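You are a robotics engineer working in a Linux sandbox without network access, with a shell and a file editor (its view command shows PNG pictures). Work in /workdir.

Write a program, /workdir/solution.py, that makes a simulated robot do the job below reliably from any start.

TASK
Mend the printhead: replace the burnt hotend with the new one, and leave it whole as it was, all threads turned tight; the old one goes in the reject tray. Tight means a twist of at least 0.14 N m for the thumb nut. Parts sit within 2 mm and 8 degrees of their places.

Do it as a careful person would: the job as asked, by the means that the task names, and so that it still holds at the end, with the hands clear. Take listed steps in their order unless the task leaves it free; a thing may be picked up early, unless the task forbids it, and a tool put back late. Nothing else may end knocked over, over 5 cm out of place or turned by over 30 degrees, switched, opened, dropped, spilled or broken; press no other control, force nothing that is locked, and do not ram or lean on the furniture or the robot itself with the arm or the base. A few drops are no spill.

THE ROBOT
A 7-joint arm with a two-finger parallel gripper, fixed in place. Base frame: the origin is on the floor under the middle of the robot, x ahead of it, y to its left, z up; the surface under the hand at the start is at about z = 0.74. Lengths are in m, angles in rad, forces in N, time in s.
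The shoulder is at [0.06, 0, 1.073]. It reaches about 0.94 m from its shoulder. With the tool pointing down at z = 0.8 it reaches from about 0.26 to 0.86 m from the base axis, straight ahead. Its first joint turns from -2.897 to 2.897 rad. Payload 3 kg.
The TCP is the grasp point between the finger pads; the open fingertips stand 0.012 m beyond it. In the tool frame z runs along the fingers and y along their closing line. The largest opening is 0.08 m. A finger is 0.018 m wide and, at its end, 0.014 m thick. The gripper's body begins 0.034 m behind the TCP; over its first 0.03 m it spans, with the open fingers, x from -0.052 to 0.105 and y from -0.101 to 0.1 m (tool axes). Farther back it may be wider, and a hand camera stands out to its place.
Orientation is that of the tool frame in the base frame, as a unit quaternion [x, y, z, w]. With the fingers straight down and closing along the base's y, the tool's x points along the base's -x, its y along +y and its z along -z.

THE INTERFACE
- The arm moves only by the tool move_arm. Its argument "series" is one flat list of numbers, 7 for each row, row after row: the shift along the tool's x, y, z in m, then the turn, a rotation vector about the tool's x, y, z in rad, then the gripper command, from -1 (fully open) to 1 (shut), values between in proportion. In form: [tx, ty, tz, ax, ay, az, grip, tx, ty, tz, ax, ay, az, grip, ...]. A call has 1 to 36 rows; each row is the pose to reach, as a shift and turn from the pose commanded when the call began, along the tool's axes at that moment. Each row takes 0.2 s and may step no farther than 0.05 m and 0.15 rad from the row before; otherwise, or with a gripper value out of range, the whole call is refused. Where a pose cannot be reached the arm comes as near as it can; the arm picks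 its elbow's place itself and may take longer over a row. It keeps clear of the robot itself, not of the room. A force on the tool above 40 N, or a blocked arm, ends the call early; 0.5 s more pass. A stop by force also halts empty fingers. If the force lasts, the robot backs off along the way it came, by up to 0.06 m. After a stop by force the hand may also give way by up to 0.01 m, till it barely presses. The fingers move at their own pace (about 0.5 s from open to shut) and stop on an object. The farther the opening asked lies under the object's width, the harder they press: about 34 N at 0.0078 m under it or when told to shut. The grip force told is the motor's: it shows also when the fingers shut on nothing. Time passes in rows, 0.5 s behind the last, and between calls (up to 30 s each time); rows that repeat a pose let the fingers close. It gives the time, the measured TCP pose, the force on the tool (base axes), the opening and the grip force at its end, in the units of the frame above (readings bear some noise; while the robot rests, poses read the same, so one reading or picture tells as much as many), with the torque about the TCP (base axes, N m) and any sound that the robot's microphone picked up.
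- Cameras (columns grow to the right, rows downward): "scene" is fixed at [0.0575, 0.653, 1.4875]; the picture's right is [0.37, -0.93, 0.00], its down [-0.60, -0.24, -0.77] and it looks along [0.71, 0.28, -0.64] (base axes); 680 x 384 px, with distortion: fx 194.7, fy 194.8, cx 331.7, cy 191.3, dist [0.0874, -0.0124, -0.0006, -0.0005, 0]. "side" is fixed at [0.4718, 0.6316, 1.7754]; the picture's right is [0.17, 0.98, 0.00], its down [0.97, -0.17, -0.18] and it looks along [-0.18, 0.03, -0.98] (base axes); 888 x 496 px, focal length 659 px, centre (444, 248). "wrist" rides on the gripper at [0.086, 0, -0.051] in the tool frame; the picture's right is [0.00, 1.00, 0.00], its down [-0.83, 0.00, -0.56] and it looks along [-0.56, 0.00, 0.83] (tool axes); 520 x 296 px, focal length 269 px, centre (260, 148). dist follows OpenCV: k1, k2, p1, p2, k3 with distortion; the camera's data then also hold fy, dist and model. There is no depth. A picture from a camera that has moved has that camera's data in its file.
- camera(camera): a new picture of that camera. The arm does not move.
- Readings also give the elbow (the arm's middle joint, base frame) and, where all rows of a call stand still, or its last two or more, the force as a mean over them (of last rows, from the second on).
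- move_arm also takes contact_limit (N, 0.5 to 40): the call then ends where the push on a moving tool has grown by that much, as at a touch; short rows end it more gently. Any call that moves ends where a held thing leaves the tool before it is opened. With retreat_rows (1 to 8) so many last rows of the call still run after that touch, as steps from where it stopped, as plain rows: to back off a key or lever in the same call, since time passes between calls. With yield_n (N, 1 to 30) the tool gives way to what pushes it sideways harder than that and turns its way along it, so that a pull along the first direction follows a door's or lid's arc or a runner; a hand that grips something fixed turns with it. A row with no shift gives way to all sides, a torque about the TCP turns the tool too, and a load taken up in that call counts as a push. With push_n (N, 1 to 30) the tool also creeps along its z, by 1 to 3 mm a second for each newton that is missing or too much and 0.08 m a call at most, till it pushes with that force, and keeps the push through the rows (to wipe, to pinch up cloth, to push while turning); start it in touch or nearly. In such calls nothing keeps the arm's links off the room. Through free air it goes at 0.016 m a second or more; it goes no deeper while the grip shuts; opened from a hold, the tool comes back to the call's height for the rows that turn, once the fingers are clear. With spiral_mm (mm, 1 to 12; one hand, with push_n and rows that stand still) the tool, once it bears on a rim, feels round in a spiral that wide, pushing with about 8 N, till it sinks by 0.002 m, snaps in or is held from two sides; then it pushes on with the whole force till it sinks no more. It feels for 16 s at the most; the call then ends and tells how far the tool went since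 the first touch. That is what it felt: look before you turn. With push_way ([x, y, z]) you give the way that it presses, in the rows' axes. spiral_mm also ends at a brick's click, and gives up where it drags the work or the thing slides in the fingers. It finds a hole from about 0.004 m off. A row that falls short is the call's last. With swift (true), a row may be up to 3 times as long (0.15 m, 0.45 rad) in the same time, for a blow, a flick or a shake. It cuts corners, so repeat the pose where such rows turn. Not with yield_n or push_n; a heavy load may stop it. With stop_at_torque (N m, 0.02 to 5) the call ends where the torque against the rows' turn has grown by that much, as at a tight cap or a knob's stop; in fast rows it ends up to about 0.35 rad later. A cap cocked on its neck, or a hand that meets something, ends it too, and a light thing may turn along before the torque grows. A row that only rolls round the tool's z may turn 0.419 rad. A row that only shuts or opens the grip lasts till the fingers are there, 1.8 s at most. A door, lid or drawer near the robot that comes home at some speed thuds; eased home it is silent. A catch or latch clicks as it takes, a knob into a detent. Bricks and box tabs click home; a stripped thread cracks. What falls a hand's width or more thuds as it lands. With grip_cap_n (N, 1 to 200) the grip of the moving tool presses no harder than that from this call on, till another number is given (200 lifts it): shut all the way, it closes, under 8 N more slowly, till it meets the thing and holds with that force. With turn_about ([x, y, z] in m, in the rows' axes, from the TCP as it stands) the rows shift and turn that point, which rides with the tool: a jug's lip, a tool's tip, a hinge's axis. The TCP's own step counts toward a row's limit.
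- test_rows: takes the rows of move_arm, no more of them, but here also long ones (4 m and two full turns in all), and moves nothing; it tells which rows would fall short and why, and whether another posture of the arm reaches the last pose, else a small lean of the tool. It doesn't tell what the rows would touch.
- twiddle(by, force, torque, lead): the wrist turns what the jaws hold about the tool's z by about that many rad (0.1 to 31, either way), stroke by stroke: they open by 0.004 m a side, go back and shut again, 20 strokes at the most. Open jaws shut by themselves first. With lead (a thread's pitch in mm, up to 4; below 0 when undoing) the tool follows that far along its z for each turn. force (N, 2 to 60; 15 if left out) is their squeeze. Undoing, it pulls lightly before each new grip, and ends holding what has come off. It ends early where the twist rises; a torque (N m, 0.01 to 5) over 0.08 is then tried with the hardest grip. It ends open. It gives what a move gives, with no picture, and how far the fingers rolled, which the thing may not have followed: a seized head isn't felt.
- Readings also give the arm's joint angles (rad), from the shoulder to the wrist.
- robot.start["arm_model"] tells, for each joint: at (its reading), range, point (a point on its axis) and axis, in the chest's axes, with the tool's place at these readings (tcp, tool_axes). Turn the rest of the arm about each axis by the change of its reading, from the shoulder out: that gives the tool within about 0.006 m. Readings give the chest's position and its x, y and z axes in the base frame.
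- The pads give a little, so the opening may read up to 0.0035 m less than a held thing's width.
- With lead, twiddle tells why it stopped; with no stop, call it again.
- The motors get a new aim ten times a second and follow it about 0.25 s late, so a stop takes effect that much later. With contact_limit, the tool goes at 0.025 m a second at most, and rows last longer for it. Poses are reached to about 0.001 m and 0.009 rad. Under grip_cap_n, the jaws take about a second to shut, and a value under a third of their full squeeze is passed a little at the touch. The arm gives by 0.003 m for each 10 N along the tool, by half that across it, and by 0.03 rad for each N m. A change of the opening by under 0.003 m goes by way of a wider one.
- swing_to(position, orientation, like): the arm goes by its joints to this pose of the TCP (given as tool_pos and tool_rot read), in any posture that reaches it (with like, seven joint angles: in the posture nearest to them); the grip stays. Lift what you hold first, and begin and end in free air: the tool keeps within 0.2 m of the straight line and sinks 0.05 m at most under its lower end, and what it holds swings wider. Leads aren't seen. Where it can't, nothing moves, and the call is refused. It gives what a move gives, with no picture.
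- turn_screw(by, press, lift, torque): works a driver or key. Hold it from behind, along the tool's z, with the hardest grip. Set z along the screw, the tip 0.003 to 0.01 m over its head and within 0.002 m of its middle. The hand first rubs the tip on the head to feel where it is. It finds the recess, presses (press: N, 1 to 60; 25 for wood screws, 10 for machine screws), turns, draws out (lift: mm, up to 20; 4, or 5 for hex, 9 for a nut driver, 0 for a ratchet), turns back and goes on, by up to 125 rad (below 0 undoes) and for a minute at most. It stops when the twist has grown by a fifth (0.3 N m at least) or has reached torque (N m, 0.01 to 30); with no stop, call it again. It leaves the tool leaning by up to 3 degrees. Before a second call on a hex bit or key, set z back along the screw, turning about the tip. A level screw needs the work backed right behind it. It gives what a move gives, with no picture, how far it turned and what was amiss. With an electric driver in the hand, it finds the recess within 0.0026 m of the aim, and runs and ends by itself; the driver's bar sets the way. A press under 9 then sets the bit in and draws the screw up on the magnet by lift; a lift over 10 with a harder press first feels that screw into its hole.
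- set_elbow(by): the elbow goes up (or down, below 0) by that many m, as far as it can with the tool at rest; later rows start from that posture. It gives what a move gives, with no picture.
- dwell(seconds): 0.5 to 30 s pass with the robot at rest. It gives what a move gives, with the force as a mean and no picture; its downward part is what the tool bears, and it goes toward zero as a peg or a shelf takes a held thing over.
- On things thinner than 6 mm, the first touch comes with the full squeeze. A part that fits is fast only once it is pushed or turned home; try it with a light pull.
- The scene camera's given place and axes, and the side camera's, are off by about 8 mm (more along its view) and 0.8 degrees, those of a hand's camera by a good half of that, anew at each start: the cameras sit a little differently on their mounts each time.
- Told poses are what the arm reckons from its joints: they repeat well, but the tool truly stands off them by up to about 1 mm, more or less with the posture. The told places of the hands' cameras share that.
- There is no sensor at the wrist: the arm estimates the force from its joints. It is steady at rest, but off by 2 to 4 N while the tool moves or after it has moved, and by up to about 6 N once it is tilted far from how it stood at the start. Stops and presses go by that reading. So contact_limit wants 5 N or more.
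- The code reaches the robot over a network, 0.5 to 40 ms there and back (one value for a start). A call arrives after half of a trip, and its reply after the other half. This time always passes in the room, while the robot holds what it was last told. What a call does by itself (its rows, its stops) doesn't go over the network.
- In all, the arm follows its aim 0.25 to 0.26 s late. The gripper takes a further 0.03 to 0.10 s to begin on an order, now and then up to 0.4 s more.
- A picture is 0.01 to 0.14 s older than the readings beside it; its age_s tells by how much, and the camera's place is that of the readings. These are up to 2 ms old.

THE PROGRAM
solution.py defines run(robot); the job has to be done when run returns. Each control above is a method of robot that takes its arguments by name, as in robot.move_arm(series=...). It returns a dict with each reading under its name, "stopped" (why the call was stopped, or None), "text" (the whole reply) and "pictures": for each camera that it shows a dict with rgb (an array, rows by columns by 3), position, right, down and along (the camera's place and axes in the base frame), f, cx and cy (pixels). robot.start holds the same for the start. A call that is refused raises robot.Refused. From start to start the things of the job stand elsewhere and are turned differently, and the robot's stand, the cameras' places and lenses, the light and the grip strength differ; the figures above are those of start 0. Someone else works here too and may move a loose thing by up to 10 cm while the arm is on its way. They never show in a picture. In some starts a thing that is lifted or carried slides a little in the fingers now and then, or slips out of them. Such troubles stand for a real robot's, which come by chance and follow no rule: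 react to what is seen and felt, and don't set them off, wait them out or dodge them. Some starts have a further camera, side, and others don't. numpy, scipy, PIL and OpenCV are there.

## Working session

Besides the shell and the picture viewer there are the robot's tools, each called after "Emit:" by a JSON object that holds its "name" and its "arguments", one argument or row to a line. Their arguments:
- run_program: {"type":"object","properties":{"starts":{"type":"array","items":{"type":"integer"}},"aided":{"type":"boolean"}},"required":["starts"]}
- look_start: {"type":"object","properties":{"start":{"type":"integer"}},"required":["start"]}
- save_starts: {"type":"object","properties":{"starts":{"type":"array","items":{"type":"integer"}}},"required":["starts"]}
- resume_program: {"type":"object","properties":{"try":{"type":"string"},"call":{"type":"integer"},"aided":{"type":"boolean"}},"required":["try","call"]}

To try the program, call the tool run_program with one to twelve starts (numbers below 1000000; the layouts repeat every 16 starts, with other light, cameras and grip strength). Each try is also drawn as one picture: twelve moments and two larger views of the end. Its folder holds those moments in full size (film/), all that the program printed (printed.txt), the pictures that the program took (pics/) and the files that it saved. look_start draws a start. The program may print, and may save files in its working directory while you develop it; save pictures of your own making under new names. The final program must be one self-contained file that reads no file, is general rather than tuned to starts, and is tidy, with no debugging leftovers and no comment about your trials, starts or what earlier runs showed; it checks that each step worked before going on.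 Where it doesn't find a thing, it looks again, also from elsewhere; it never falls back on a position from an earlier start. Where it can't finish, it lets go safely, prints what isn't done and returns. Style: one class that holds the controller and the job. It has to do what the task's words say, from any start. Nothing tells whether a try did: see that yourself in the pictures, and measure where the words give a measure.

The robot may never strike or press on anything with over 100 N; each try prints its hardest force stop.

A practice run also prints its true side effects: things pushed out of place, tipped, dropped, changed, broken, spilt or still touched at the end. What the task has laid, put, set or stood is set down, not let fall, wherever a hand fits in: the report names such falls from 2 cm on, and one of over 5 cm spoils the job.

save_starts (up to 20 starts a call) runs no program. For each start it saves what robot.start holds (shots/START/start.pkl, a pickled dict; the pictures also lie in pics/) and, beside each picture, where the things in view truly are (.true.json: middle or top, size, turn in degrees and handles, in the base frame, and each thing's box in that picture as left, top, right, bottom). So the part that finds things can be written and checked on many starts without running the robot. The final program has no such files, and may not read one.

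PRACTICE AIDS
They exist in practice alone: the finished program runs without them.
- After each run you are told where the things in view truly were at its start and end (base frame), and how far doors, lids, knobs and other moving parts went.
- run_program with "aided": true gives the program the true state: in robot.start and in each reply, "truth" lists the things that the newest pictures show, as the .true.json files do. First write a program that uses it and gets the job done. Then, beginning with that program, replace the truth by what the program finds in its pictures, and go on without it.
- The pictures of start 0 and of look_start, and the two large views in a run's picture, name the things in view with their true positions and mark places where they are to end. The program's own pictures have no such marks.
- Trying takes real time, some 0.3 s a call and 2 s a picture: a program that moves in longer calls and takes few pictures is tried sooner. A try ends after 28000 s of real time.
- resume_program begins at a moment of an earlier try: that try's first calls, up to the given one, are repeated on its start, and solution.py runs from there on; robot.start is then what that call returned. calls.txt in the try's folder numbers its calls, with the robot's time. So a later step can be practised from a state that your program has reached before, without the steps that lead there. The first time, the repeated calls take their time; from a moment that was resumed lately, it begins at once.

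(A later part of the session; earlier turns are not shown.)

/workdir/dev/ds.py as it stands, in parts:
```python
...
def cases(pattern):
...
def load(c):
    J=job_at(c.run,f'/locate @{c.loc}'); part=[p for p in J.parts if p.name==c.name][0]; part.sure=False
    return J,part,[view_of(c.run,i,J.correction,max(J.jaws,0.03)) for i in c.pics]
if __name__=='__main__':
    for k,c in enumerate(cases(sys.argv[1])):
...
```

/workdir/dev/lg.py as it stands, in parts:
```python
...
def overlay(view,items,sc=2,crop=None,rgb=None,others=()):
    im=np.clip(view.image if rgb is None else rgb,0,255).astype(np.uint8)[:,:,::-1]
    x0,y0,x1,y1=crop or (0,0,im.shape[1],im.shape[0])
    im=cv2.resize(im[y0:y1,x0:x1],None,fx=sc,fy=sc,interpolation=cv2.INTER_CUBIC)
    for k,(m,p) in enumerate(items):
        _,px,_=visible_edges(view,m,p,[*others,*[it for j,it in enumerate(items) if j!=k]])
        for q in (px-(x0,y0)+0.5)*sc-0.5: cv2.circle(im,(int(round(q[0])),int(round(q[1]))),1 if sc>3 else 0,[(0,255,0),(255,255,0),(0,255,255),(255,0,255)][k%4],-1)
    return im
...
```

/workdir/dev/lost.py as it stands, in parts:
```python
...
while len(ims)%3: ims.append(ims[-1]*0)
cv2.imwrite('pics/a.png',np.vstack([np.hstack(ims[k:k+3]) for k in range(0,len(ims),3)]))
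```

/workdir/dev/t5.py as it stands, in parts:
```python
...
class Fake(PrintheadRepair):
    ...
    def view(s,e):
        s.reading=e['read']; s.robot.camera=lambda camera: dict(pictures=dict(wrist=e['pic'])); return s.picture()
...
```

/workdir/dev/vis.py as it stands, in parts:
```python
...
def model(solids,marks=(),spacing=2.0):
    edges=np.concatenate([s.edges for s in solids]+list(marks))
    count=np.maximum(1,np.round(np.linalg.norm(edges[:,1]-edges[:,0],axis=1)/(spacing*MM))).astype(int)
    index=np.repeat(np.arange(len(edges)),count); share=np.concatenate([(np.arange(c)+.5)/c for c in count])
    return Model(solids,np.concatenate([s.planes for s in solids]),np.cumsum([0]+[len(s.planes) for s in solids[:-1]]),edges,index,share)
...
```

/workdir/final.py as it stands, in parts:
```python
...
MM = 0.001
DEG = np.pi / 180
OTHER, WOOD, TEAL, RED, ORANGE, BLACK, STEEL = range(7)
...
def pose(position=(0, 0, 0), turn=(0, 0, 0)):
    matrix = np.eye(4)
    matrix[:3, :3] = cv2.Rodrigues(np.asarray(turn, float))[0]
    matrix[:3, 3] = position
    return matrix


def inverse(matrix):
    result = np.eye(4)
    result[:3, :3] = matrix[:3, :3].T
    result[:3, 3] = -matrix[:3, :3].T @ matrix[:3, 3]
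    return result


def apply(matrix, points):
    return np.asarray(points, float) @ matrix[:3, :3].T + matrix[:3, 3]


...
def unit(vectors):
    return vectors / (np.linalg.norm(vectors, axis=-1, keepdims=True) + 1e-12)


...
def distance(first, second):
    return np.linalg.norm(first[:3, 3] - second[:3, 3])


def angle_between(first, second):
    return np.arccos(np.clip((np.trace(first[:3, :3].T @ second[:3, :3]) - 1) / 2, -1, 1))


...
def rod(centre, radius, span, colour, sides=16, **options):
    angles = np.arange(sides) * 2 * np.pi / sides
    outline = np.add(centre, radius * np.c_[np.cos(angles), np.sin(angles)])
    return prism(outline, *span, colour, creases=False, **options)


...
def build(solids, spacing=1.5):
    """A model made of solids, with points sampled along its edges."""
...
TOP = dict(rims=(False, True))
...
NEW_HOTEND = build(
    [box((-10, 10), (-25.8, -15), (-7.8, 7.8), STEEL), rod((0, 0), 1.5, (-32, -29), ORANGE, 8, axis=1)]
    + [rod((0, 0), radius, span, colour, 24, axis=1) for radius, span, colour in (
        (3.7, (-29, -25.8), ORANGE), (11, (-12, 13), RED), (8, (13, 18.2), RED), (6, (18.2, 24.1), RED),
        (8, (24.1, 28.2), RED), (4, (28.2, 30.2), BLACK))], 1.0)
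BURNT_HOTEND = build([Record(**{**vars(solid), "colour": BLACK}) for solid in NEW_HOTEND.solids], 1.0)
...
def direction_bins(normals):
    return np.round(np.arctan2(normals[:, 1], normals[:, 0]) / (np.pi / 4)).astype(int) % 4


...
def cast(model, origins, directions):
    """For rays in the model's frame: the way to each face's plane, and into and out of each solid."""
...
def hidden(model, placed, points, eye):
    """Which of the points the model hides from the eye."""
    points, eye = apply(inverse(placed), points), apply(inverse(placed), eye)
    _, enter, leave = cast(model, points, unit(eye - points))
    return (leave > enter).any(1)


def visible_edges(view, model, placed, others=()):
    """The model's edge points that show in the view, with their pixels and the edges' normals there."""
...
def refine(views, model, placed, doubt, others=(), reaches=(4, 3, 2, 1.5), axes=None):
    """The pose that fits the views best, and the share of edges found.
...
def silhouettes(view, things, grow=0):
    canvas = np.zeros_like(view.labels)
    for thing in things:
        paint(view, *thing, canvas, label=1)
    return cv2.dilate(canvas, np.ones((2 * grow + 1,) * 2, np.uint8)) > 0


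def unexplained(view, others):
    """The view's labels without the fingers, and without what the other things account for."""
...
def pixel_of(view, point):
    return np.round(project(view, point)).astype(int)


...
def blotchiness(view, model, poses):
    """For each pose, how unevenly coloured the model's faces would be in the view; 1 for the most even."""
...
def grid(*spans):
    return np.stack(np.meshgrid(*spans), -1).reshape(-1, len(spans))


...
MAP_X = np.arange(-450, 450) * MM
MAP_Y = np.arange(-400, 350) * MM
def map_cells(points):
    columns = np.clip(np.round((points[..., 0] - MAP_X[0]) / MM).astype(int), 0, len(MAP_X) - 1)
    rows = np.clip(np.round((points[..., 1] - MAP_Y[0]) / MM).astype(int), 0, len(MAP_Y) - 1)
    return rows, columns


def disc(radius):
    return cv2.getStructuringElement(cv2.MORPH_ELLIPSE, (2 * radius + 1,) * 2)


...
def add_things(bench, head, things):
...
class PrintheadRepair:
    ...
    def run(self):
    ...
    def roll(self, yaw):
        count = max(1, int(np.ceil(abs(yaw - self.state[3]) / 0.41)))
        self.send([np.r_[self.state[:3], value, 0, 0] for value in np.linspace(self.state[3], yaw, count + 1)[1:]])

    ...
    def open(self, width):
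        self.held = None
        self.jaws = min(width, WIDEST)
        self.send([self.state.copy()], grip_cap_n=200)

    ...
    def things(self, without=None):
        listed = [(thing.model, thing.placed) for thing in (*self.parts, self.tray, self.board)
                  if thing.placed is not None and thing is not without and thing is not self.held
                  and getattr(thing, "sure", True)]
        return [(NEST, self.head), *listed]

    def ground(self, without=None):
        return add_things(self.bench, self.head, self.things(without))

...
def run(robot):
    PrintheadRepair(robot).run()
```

```bash
cd /workdir && cat > dev/sw.py <<'EOF'
from dev.ds import *
import time
DIRECTIONS = Rotation.random(1,0).apply([[np.sqrt(1-z*z)*np.cos(2.4*k),np.sqrt(1-z*z)*np.sin(2.4*k),z] for k,z in enumerate(np.linspace(-0.997,0.997,300))])
def outline(model, eye):
    first, second = (model.faces * unit(eye - model.points)[:, None]).sum(2).T
    return np.flatnonzero((first * second < 0) | (model.sharp & (np.minimum(first, second) > 0.15)))
_asp={}
def aspects_of(model, count=64):
    if id(model) in _asp: return _asp[id(model)]
    chance, rows = np.random.default_rng(0), []
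    radius = np.linalg.norm(model.corners - model.middle, axis=1).max()
    colours = np.array([solid.colour for solid in model.solids])
    square = grid(*[np.linspace(-radius, radius, 40)] * 2)
    for direction in DIRECTIONS:
        eye = model.middle + 0.17 * direction
        index = outline(model, eye)
        index = index[~hidden(model, np.eye(4), model.points[index], eye)]
        rays = unit(model.middle + square @ np.linalg.svd(direction[None])[2][1:] - eye)
        _, enter, leave = cast(model, eye, rays)
        depth = np.where(leave > enter, enter, 9)
        hits = np.flatnonzero(depth.min(1) < 9)
        e, f = (v[np.linspace(0, len(v) - 1, count).astype(int)] for v in (index, hits))
        rows.append((model.points[e], model.tangents[e], eye + rays[f] * depth[f].min(1, keepdims=True), colours[depth[f].argmin(1)], len(index), len(hits)))
    edges, tangents, faces, colours, lengths, areas = map(np.array, zip(*rows))
    _asp[id(model)]=Record(points=(np.concatenate([edges,edges+0.001*tangents,faces],1)-model.middle).astype(np.float32),colours=colours,lengths=lengths/lengths.mean(),areas=areas/areas.mean(),radius=radius,count=count)
    return _asp[id(model)]
P=dict(we=1.0,mis=-0.5,exb=0.2,base=1.0)
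def evidence(view, part, others, blur):
    labels = unexplained(view, others)
    free = ~silhouettes(view, view.fingers, 3)
    known = np.ones(labels.shape, np.float32)
    edges = view.edges.copy()
    for other in others:
        _, px, nr = visible_edges(view, *other, others)
        m = np.zeros_like(edges); c=np.round(px).astype(int); m[direction_bins(nr),c[:,1],c[:,0]]=1
        edges *= 1-0.7*np.array([cv2.dilate(x,disc(2)) for x in m])
    maps = [np.where(view.labels == WOOD, -1.0, 0.0)] + [
        np.select([labels == colour, view.labels == colour, (view.labels == WOOD)], [1.0, P['exb'], -1.0 if colour!=ORANGE else -0.7], P['mis'] if colour!=BLACK else np.where(view.labels==STEEL,0.0,P['mis'])) for colour in range(1, STEEL + 1)]
    out=[]
    for b in blur:
        e = np.array([cv2.GaussianBlur(cv2.dilate(x,disc(int(b))),(0,0),b*0.7) for x in edges]) if b>0.5 else edges
        e = e - P['base']*0.5*np.roll(e,2,0) - P['base']*0.5*np.array([cv2.GaussianBlur(x,(0,0),3*b+3) for x in e])
        m = np.array([cv2.GaussianBlur(x.astype(np.float32),(0,0),b+0.5) for x in maps])
        out.append(np.pad(np.concatenate([m,e])*free,((0,0),(1,1),(1,1))).astype(np.float32))
    return out
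def rate(view, maps, asp, R, t):
    Rc = (view.pose[:3,:3].T @ R).astype(np.float32); tc = ((t - view.pose[:3,3]) @ view.pose[:3,:3]).astype(np.float32)
    k = (-np.einsum('nij,ni->nj', Rc, tc) @ DIRECTIONS.T.astype(np.float32)).argmax(1)
    loc = asp.points[k] @ Rc.transpose(0,2,1) + tc[:,None]
    w = np.float32(view.focal)/loc[...,2]
    x = loc[...,0]*w; y=loc[...,1]*w; n=asp.count
    bins = (np.round(np.arctan2(x[:,:n]-x[:,n:2*n], y[:,n:2*n]-y[:,:n])*np.float32(4/np.pi)).astype(int))%4
    xi=np.clip(x+np.float32(view.centre[0]+1.5),0,maps.shape[2]-1).astype(int); yi=np.clip(y+np.float32(view.centre[1]+1.5),0,maps.shape[1]-1).astype(int)
    edge = maps[7+bins, yi[:,:n], xi[:,:n]].mean(1)
    face = maps[asp.colours[k], yi[:,2*n:], xi[:,2*n:]].mean(1)
    return P['we']*edge*np.sqrt(asp.lengths[k]), face*asp.areas[k]
def swarm(views, part, others, near, floor, seed=0, reach=0.03,N=30000):
    chance=np.random.default_rng(seed); asp=aspects_of(part.model)
    blurs=(4,2.5,1.5,0.5)
    ev=[evidence(v,part,others,blurs) for v in views]
    def score(R,t,level):
        s=sum(sum(rate(v,e[level],asp,R,t)) for v,e in zip(views,ev))/len(views)
        low=t[:,2]+(R[:,2]@(part.model.points[::7]-part.model.middle).T).min(1)
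        return s-50*np.maximum(0,floor-0.002-low)
    R=Rotation.random(N,seed).as_matrix(); t=np.c_[near[:2]+chance.uniform(-reach,reach,(N,2)),floor+chance.uniform(0.005,0.075,N)]
    s=np.concatenate([score(R[i:i+3000],t[i:i+3000],0) for i in range(0,N,3000)])
    for level,keep,kids,turn,shift in ((0,1500,8,25,6),(0,1000,8,20,4),(0,800,10,14,3),(1,600,12,12,2.5),(1,400,16,9,2),(2,300,16,7,1.5),(2,200,20,5,1.2),(2,150,20,4,1),(3,100,30,3,0.7),(3,80,30,2,0.5),(3,60,30,1.5,0.4)):
        i=np.argsort(-s)[:keep]; R,t=np.repeat(R[i],kids,0),np.repeat(t[i],kids,0)
        amount=chance.uniform(0.2,1.2,(len(R),1)); amount[::kids]=0
        R=Rotation.from_rotvec(chance.normal(size=t.shape)*amount*turn*DEG).as_matrix()@R; t=t+chance.normal(size=t.shape)*amount*shift*MM
        s=np.concatenate([score(R[i:i+3000],t[i:i+3000],level) for i in range(0,len(R),3000)])
        i=s.reshape(keep,kids).argmax(1)+np.arange(keep)*kids; R,t,s=R[i],t[i],s[i]
    out=[]
    for i in np.argsort(-s):
        T=pose(t[i]-R[i]@part.model.middle); T[:3,:3]=R[i]
        if all(distance(T,o)>0.003 or min(angle_between(T@tw,o) for tw in part.twins)>0.2 for _,o in out): out.append((s[i],T))
    return out[:10]
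def solve(J,part,views,mid,**k):
    others=J.things(part); model=part.model
    c=swarm(views,part,others,mid,J.head[2,3],**k)
    vs=views[1:] if len(views)>2 else views
    fits=[refine(vs,model,T,(3,3,3,10,10,10),others,(4,3,2,1.5)) for _,T in c]
    poses,supports=zip(*fits)
    bl=np.mean([blotchiness(v,model,poses) for v in vs],axis=0)
    return c,poses,np.array(supports),bl
if __name__=='__main__':
    C=cases(sys.argv[1]); ims=[]
    for k in eval(sys.argv[2]):
        c=C[k]; J,part,views=load(c); t0=time.time()
        cand,poses,sup,bl=solve(J,part,views,c.mid); b=np.argmax(sup-bl)
        print(k,c.run[-2:],c.name,'%.1fs'%(time.time()-t0),'best',b,fmt(J,poses[b]),'old',c.res,'\n    s',np.round([x for x,_ in cand[:6]],2),'sup',sup[:6].round(2),'bl',bl[:6].round(2))
        for v in views[-2:]:
            x,y=np.clip(pixel_of(v,apply(poses[b],part.model.middle)),(90,90),(430,206))
            im=overlay(v,[(part.model,poses[b])],1.4,(x-90,y-90,x+90,y+90)) if 0 else overlay(v,[(part.model,poses[b])],2,(x-90,y-90,x+90,y+90),rgb=v.rgb)
            im=cv2.resize(im,(260,260),interpolation=cv2.INTER_AREA); cv2.putText(im,str(k),(3,18),0,.6,(0,255,255),2); ims.append(im)
    while len(ims)%6: ims.append(ims[-1]*0)
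    cv2.imwrite('pics/a.png',np.vstack([np.hstack(ims[k:k+6]) for k in range(0,len(ims),6)]))
EOF
python3 -m dev.sw "025*" "[3,13,84,97,106,110,146,165,170,199,272,87]"
```

```text
3 33 front thumb nut 3.0s best 2 [51.6, -43.0, 19.6] [9.8, 0.0, 0.4] old None 
    s [1.16 1.14 1.13 1.12 1.1  1.09] sup [0.76 0.76 0.77 0.75 0.76 0.76] bl [1.   1.   1.   1.01 1.   1.  ]
13 34 cowl 4.3s best 8 [-36.3, -49.7, 14.4] [-130.1, -7.2, 23.7] old None 
    s [1.49 1.34 1.33 1.31 1.31 1.29] sup [0.83 0.52 0.47 0.51 0.84 0.42] bl [1.11 1.12 1.04 1.1  1.12 1.13]
84 38 rear thumb nut 1.9s best 4 [40.1, -6.0, 4.3] [98.2, 49.8, -39.1] old None 
    s [0.67 0.67 0.65 0.64 0.64 0.64] sup [0.36 0.27 0.25 0.32 0.35 0.24] bl [1.17 1.17 1.21 1.11 1.   1.15]
97 39 burnt hotend 2.7s best 8 [32.2, -19.0, 25.8] [-96.5, -18.6, -170.0] old None 
    s [0.43 0.43 0.43 0.42 0.42 0.42] sup [0.33 0.3  0.27 0.37 0.29 0.3 ] bl [1.09 1.04 1.06 1.1  1.03 1.03]
106 39 burnt hotend 3.5s best 4 [29.5, -14.8, 20.4] [86.7, 17.4, 91.1] old None 
    s [0.42 0.39 0.37 0.37 0.37 0.37] sup [0.25 0.27 0.3  0.27 0.3  0.22] bl [1.14 1.07 1.07 1.08 1.03 1.05]
110 41 cowl 2.3s best 0 [-48.4, -96.3, 11.7] [161.4, 11.5, -11.7] old None 
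    s [1.37 1.24 1.22 1.2  1.18 1.17] sup [0.81 0.69 0.38 0.41 0.35 0.81] bl [1.06 1.05 1.04 1.06 1.18 1.06]
146 42 cowl 4.2s best 2 [20.4, -73.7, 27.0] [-0.5, -5.3, -1.2] old None 
    s [1.36 1.22 1.22 1.21 1.21 1.18] sup [0.88 0.41 0.88 0.47 0.45 0.35] bl [1.01 1.05 1.01 1.02 1.04 1.02]
165 44 cowl 3.0s best 1 [-86.7, -9.1, 10.5] [171.5, -2.5, 15.4] old None 
    s [1.55 1.46 1.39 1.38 1.37 1.37] sup [0.91 0.92 0.9  0.66 0.48 0.5 ] bl [1.04 1.04 1.04 1.06 1.04 1.03]
170 44 clamp 3.3s best 0 [24.8, -13.8, 41.2] [-76.1, 53.7, -88.3] old None 
    s [1.17 1.11 1.09 1.07 1.07 1.07] sup [0.77 0.72 0.55 0.41 0.6  0.49] bl [1.   1.02 1.35 1.06 1.35 1.2 ]
199 45 cowl 2.6s best 1 [20.9, -156.3, 14.9] [-174.4, -23.5, -0.7] old None 
    s [1.05 1.04 1.01 1.01 0.96 0.96] sup [0.91 0.93 0.5  0.47 0.42 0.48] bl [1.06 1.06 1.08 1.04 1.01 1.07]
272 46 clamp 2.5s best 8 [136.8, -142.0, 22.6] [8.4, 0.0, 90.0] old None 
    s [1.23 1.21 1.18 1.16 1.12 1.1 ] sup [0.85 0.85 0.85 0.55 0.52 0.66] bl [1.07 1.   1.07 1.26 1.31 1.15]
87 38 clamp 2.6s best 0 [21.4, 89.7, 1.6] [-169.5, -2.2, -1.0] old pose([21.5, 89.9, 1.4] zxy [-170.1, -2.3, -0.1]) 
    s [1.21 1.19 1.18 1.14 1.12 1.12] sup [0.76 0.66 0.76 0.66 0.66 0.72] bl [1.03 1.09 1.03 1.09 1.09 1.  ]
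```

View /workdir/pics/a.png

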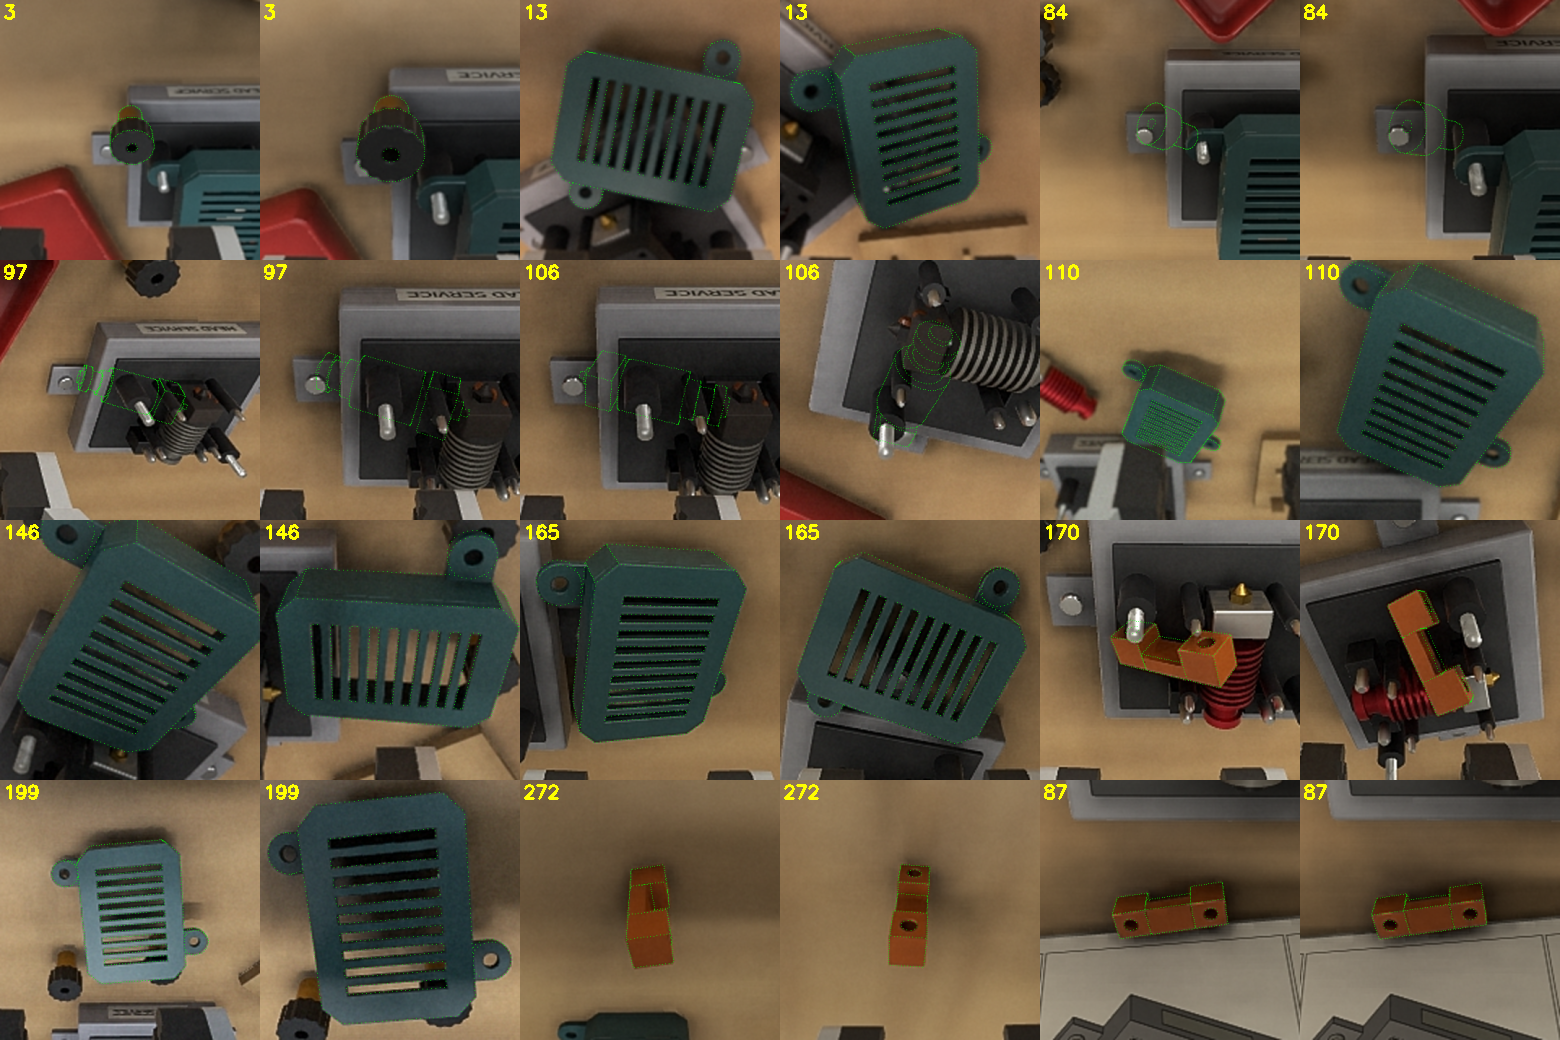

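```bash
cd /workdir && python3 - <<'EOF'
s=open('dev/sw.py').read()
s=s.replace("def swarm(views, part, others, near, floor, seed=0, reach=0.03,N=30000):","def swarm(views, part, others, near, head, seed=0, reach=0.045,N=60000):\n    floor=head[2,3]; ground=add_things(np.zeros((len(MAP_Y),len(MAP_X)),np.float32),head,others); H=cv2.erode(ground.exact,disc(1)); pts=(part.model.points[np.linspace(0,len(part.model.points)-1,48).astype(int)]-part.model.middle).astype(np.float32)")
s=s.replace("""        low=t[:,2]+(R[:,2]@(part.model.points[::7]-part.model.middle).T).min(1)
        return s-50*np.maximum(0,floor-0.002-low)""","""        loc=pts@(ground.back[:3,:3]@R).astype(np.float32).transpose(0,2,1)+apply(ground.back,t).astype(np.float32)[:,None]
        gaps=loc[...,2]-H[map_cells(loc)]
        return s-P['pen']*np.clip(-0.002-gaps,0,0.01).mean(1)-P['flo']*np.maximum(0,gaps.min(1)-0.004)""")
s=s.replace("P=dict(","P=dict(pen=150,flo=10,").replace("mid,J.head[2,3],**k","mid,J.head,**k")
open('dev/sw.py','w').write(s)
EOF
python3 -m dev.sw "025*" "[3,13,97,98,99,100,104,106,110,146,170,199]"
```

```text
3 33 front thumb nut 2.4s best 4 [51.6, -43.2, 19.9] [69.4, 0.4, -0.1] old None 
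    s [1.17 1.16 1.13 1.13 1.11 1.11] sup [0.76 0.76 0.75 0.72 0.77 0.75] bl [1.   1.01 1.01 1.01 1.   1.01]
13 34 cowl 5.0s best 0 [-36.1, -49.6, 14.5] [-130.2, -7.1, 24.1] old None 
    s [1.5  1.4  1.39 1.38 1.34 1.34] sup [0.84 0.83 0.53 0.37 0.48 0.38] bl [1.09 1.1  1.09 1.13 1.03 1.07]
97 39 burnt hotend 5.3s best 3 [17.6, -22.6, 35.0] [96.8, 8.2, -4.0] old None 
    s [0.38 0.38 0.37 0.37 0.36 0.36] sup [0.29 0.33 0.29 0.34 0.28 0.35] bl [1.08 1.1  1.04 1.   1.04 1.06]
98 39 burnt hotend 2.5s best 0 [-0.6, 0.4, 37.1] [-0.4, -2.6, 89.8] old None 
    s [0.38 0.38 0.36 0.36 0.36 0.35] sup [0.82 0.52 0.49 0.67 0.75 0.43] bl [1.18 1.17 1.11 1.17 1.19 1.04]
99 39 burnt hotend 3.4s best 1 [508.2, 84.3, 8.6] [3.7, 1.7, -28.1] old None 
    s [0.97 0.97 0.97 0.96 0.96 0.96] sup [0.19 0.28 0.18 0.22 0.17 0.18] bl [1.16 1.12 1.14 1.13 1.15 1.13]
100 39 burnt hotend 3.6s best 2 [42.2, -32.9, 42.7] [-93.4, -23.6, -105.4] old None 
    s [0.39 0.38 0.38 0.38 0.37 0.37] sup [0.26 0.32 0.3  0.29 0.3  0.3 ] bl [1.15 1.16 1.07 1.13 1.08 1.17]
104 39 burnt hotend 2.5s best 8 [509.8, 86.2, 8.0] [-179.9, -8.2, -92.7] old None 
    s [0.95 0.94 0.94 0.94 0.93 0.92] sup [0.23 0.25 0.21 0.25 0.19 0.26] bl [1.08 1.15 1.16 1.13 1.22 1.13]
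106 39 burnt hotend 5.5s best 7 [-2.1, -23.4, 39.0] [-4.4, 24.5, -51.8] old None 
    s [0.35 0.32 0.32 0.32 0.32 0.31] sup [0.44 0.42 0.46 0.4  0.49 0.42] bl [1.22 1.16 1.22 1.22 1.22 1.25]
110 41 cowl 3.5s best 5 [-48.4, -96.3, 11.7] [161.4, 11.5, -11.8] old None 
    s [1.39 1.33 1.29 1.21 1.21 1.21] sup [0.81 0.54 0.57 0.46 0.44 0.81] bl [1.04 1.06 1.06 1.21 1.1  1.04]
146 42 cowl 6.5s best 0 [20.4, -73.7, 27.0] [-0.4, -5.3, -1.2] old None 
    s [1.37 1.23 1.18 1.17 1.16 1.13] sup [0.88 0.55 0.42 0.66 0.37 0.31] bl [1.   1.02 1.02 1.01 1.06 1.06]
170 44 clamp 3.1s best 2 [24.9, -13.9, 41.4] [-73.8, 53.9, -90.3] old None 
    s [1.21 1.12 1.11 1.11 1.09 1.05] sup [0.74 0.57 0.76 0.62 0.56 0.75] bl [1.02 1.44 1.01 1.12 1.26 1.37]
199 45 cowl 3.7s best 1 [20.9, -156.3, 14.9] [-174.4, -23.7, -0.5] old None 
    s [1.1  1.04 1.03 1.01 0.99 0.99] sup [0.91 0.93 0.48 0.92 0.91 0.51] bl [1.14 1.14 1.14 1.14 1.14 1.15]
```

View /workdir/pics/a.png

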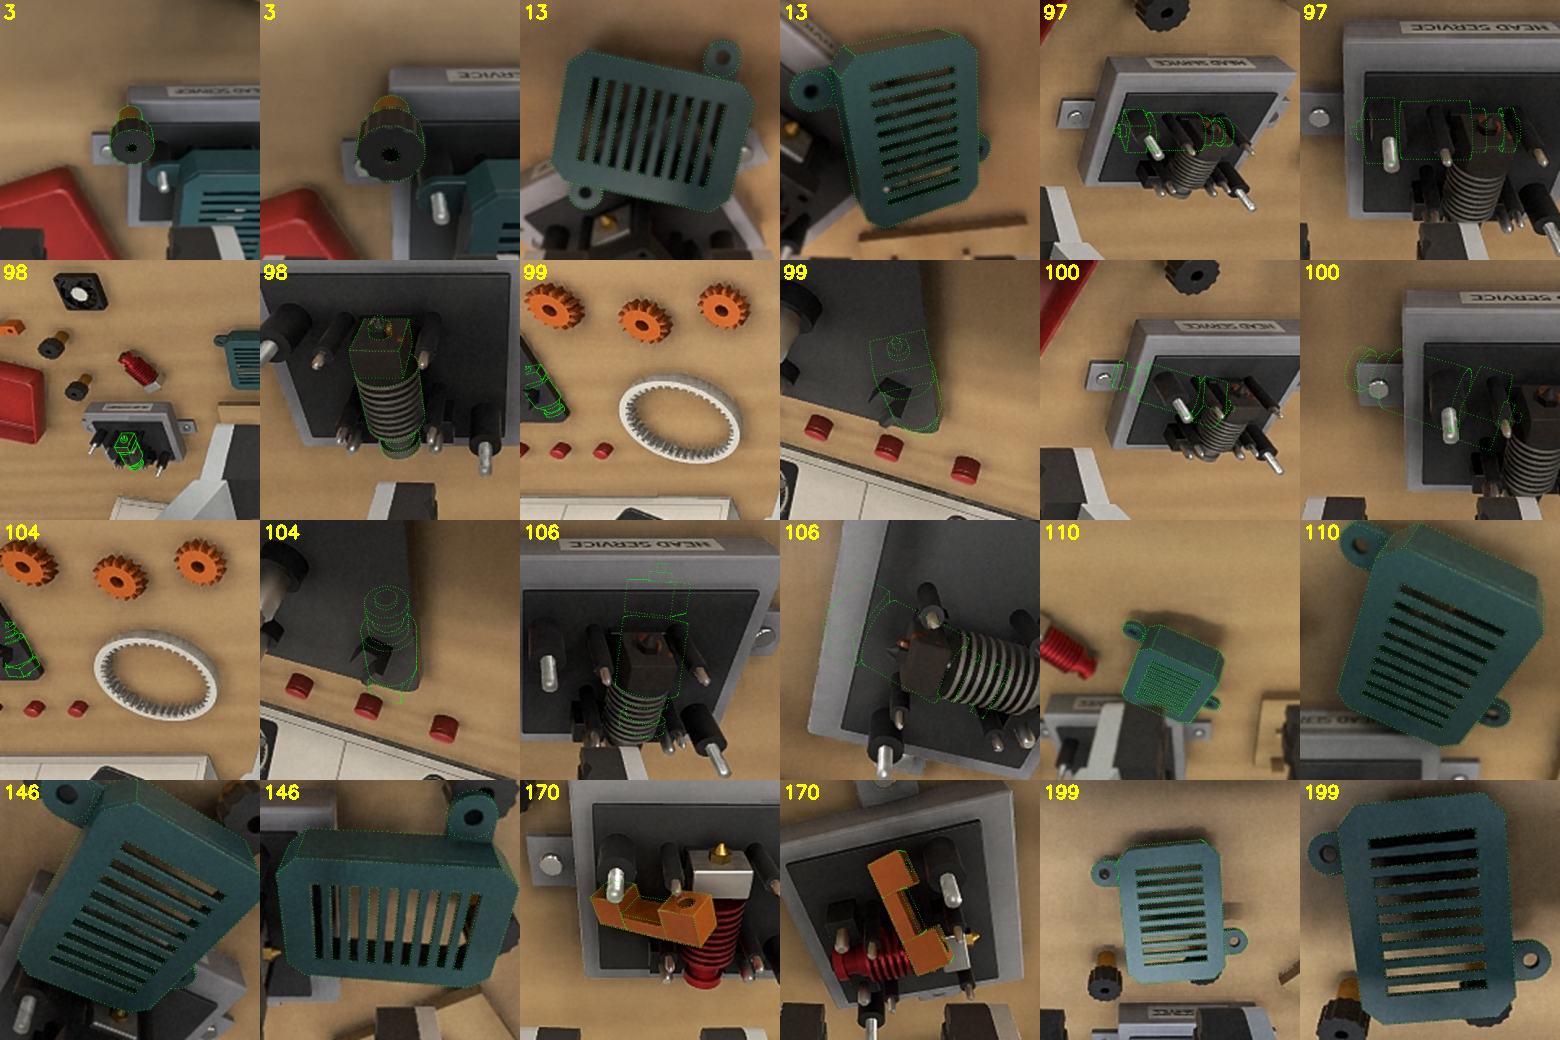

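```bash
cd /workdir && python3 - <<'EOF'
s=open('dev/sw.py').read()
s=s.replace("asp=aspects_of(part.model)","asp=aspects_of(MARKED.get(part.name,part.model))")
s=s.replace("P=dict(","""FINS=[rod((0,0),11.1,(y,y+0.1),OTHER,24,axis=1,**TOP) for y in (-8,-4,0,4,8)]
for f in FINS: f.sharp[:]=True
def finned(m):
    m=build(m.solids+[rod((0,0),11.2,(y-2,y+2),m.solids[3].colour,24,axis=1) for y in (-7,0,7)],1.0)
    k=np.abs(np.linalg.norm(m.points[:,[0,2]],axis=1)-0.0112)<0.00012
    rim=k&(np.abs(m.tangents[:,1])<0.1); m.faces=m.faces.copy(); m.faces[rim,1]=m.faces[rim,0]
    return m
MARKED={'burnt hotend':finned(BURNT_HOTEND),'new hotend':finned(NEW_HOTEND)}
P=dict(""")
open('dev/sw.py','w').write(s)
EOF
python3 -m dev.sw "025*" "[97,98,100,101,103,105,106,107,257,7,11,169]"
```

```text
97 39 burnt hotend 6.0s best 7 [37.1, -29.3, 42.0] [-79.0, -31.8, 86.8] old None 
    s [0.38 0.37 0.37 0.37 0.37 0.36] sup [0.23 0.31 0.33 0.28 0.34 0.31] bl [1.08 1.12 1.1  1.11 1.1  1.12]
98 39 burnt hotend 2.7s best 1 [-0.8, -0.1, 37.6] [-0.3, -2.6, 89.1] old None 
    s [0.39 0.38 0.38 0.36 0.36 0.36] sup [0.57 0.84 0.54 0.62 0.33 0.41] bl [1.25 1.22 1.23 1.24 1.03 1.17]
100 39 burnt hotend 3.4s best 6 [38.5, -30.4, 39.2] [99.1, 33.5, 72.7] old None 
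    s [0.39 0.39 0.38 0.38 0.38 0.38] sup [0.26 0.28 0.29 0.29 0.31 0.33] bl [1.07 1.09 1.02 1.06 1.08 1.04]
101 39 burnt hotend 3.5s best 0 [-0.4, -3.5, 38.7] [3.2, -8.0, 108.9] old None 
    s [0.38 0.36 0.35 0.35 0.35 0.35] sup [0.58 0.46 0.45 0.33 0.3  0.29] bl [1.21 1.23 1.22 1.   1.16 1.19]
103 39 burnt hotend 2.5s best 6 [511.0, 76.2, 7.1] [179.8, -3.7, 85.9] old None 
    s [0.92 0.91 0.91 0.9  0.9  0.9 ] sup [0.29 0.27 0.25 0.21 0.3  0.22] bl [1.16 1.14 1.15 1.22 1.15 1.13]
105 39 burnt hotend 3.9s best 0 [-0.3, -1.3, 37.3] [-3.6, -9.4, -175.6] old None 
    s [0.36 0.35 0.35 0.35 0.34 0.34] sup [0.69 0.54 0.64 0.51 0.55 0.45] bl [1.22 1.24 1.25 1.22 1.21 1.22]
106 39 burnt hotend 3.3s best 0 [-0.9, 0.5, 37.3] [0.4, -2.9, 89.5] old None 
    s [0.38 0.36 0.36 0.36 0.36 0.35] sup [0.73 0.46 0.46 0.44 0.41 0.37] bl [1.   1.08 1.09 1.11 1.1  1.11]
107 39 burnt hotend 4.2s best 6 [-0.4, -4.6, 38.5] [0.3, -3.7, -99.2] old None 
    s [0.35 0.35 0.35 0.34 0.34 0.33] sup [0.54 0.5  0.48 0.33 0.32 0.28] bl [1.21 1.22 1.22 1.02 1.02 1.08]
257 46 burnt hotend 3.2s best 0 [115.5, 103.2, 14.8] [0.2, 0.4, 171.8] old tool([115.5, 103.2, 14.9] yaw 0.1 lean 8.5) 
    s [0.88 0.84 0.83 0.82 0.82 0.81] sup [0.82 0.76 0.7  0.71 0.57 0.68] bl [1.   1.03 1.15 1.08 1.37 1.13]
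7 33 new hotend 6.2s best 3 [-120.9, -75.3, 11.0] [100.7, 0.4, -170.3] old tool([-120.9, -75.3, 11.0] yaw 100.7 lean 9.7) 
    s [1.1  1.09 1.07 1.07 1.07 1.05] sup [0.68 0.82 0.67 0.82 0.56 0.66] bl [1.21 1.   1.14 1.   1.42 1.17]
11 34 new hotend 4.0s best 3 [-116.0, 74.4, 10.5] [56.4, 0.5, 169.1] old pose([-116.0, 74.3, 10.7] zxy [56.5, 0.7, -10.5]) 
    s [0.92 0.92 0.91 0.9  0.89 0.89] sup [0.58 0.55 0.6  0.76 0.56 0.6 ] bl [1.44 1.61 1.7  1.   1.27 1.41]
169 44 new hotend 3.9s best 2 [-14.4, -189.2, 11.5] [0.5, 0.1, -1.5] old tool([-14.4, -189.2, 11.5] yaw 0.5 lean 1.4) 
    s [1.15 1.15 1.15 1.15 1.13 1.13] sup [0.88 0.88 0.88 0.77 0.76 0.8 ] bl [1.01 1.01 1.   1.3  1.42 1.14]
```

```bash
cd /workdir && python3 - <<'EOF'
s=open('dev/sw.py').read()
s=s.replace("e = e - P['base']*0.5*np.roll(e,2,0) - P['base']*0.5*np.array([cv2.GaussianBlur(x,(0,0),3*b+3) for x in e])","e = e - P['cross']*np.roll(e,2,0) - P['base']*np.array([cv2.GaussianBlur(x,(0,0),3*b+3) for x in e])")
s=s.replace("base=1.0","base=0.5,cross=0.5,kn=0.7").replace("1-0.7*np","1-P['kn']*np")
open('dev/sw.py','w').write(s)
EOF
cat > dev/t12.py <<'EOF'
from dev.sw import *
C=cases('025*'); L={k:load(C[k]) for k in (98,101,105,106,107)}
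P0=dict(P)
for ch in eval(sys.argv[1]):
    P.update(P0); P.update(ch); r=[]
    for k,(J,part,views) in L.items():
        c=swarm(views,part,J.things(part),(J.head@part.seat)[:3,3]+(0.01,-0.01,0),J.head,N=40000)
        ok=[distance(T,J.head@part.seat)<0.005 and (inverse(J.head)@T)[1,1]>0.97 for _,T in c]
        r.append('%.2f/%.2f'%(max([s for (s,_),o in zip(c,ok) if o]+[0]),max([s for (s,_),o in zip(c,ok) if not o]+[0])))
    print(ch,r,flush=True)
EOF
export OMP_NUM_THREADS=1; (python3 -m dev.t12 "[{},dict(base=0),dict(base=0,cross=1),dict(base=0,cross=0)]" & python3 -m dev.t12 "[dict(base=0,kn=0),dict(base=0,we=2),dict(base=0,exb=0.6),dict(base=0,exb=1,we=2)]"; wait)
```

```text
{} ['0.37/0.36', '0.39/0.37', '0.36/0.36', '0.37/0.36', '0.35/0.36']
{'base': 0, 'kn': 0} ['0.66/0.63', '0.61/0.61', '0.61/0.58', '0.63/0.58', '0.59/0.59']
{'base': 0} ['0.54/0.51', '0.53/0.50', '0.49/0.50', '0.54/0.52', '0.48/0.49']
{'base': 0, 'we': 2} ['0.92/0.94', '0.97/0.93', '0.85/0.85', '0.95/0.88', '0.82/0.83']
{'base': 0, 'cross': 1} ['0.46/0.47', '0.44/0.47', '0.44/0.44', '0.46/0.47', '0.43/0.45']
{'base': 0, 'exb': 0.6} ['0.91/0.91', '0.92/0.91', '0.00/0.89', '0.87/0.89', '0.86/0.86']
{'base': 0, 'cross': 0} ['0.59/0.58', '0.60/0.60', '0.58/0.55', '0.59/0.57', '0.56/0.56']
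{'base': 0, 'exb': 1, 'we': 2} ['0.00/1.64', '1.60/1.60', '1.53/1.59', '1.57/1.60', '0.00/1.54']
```

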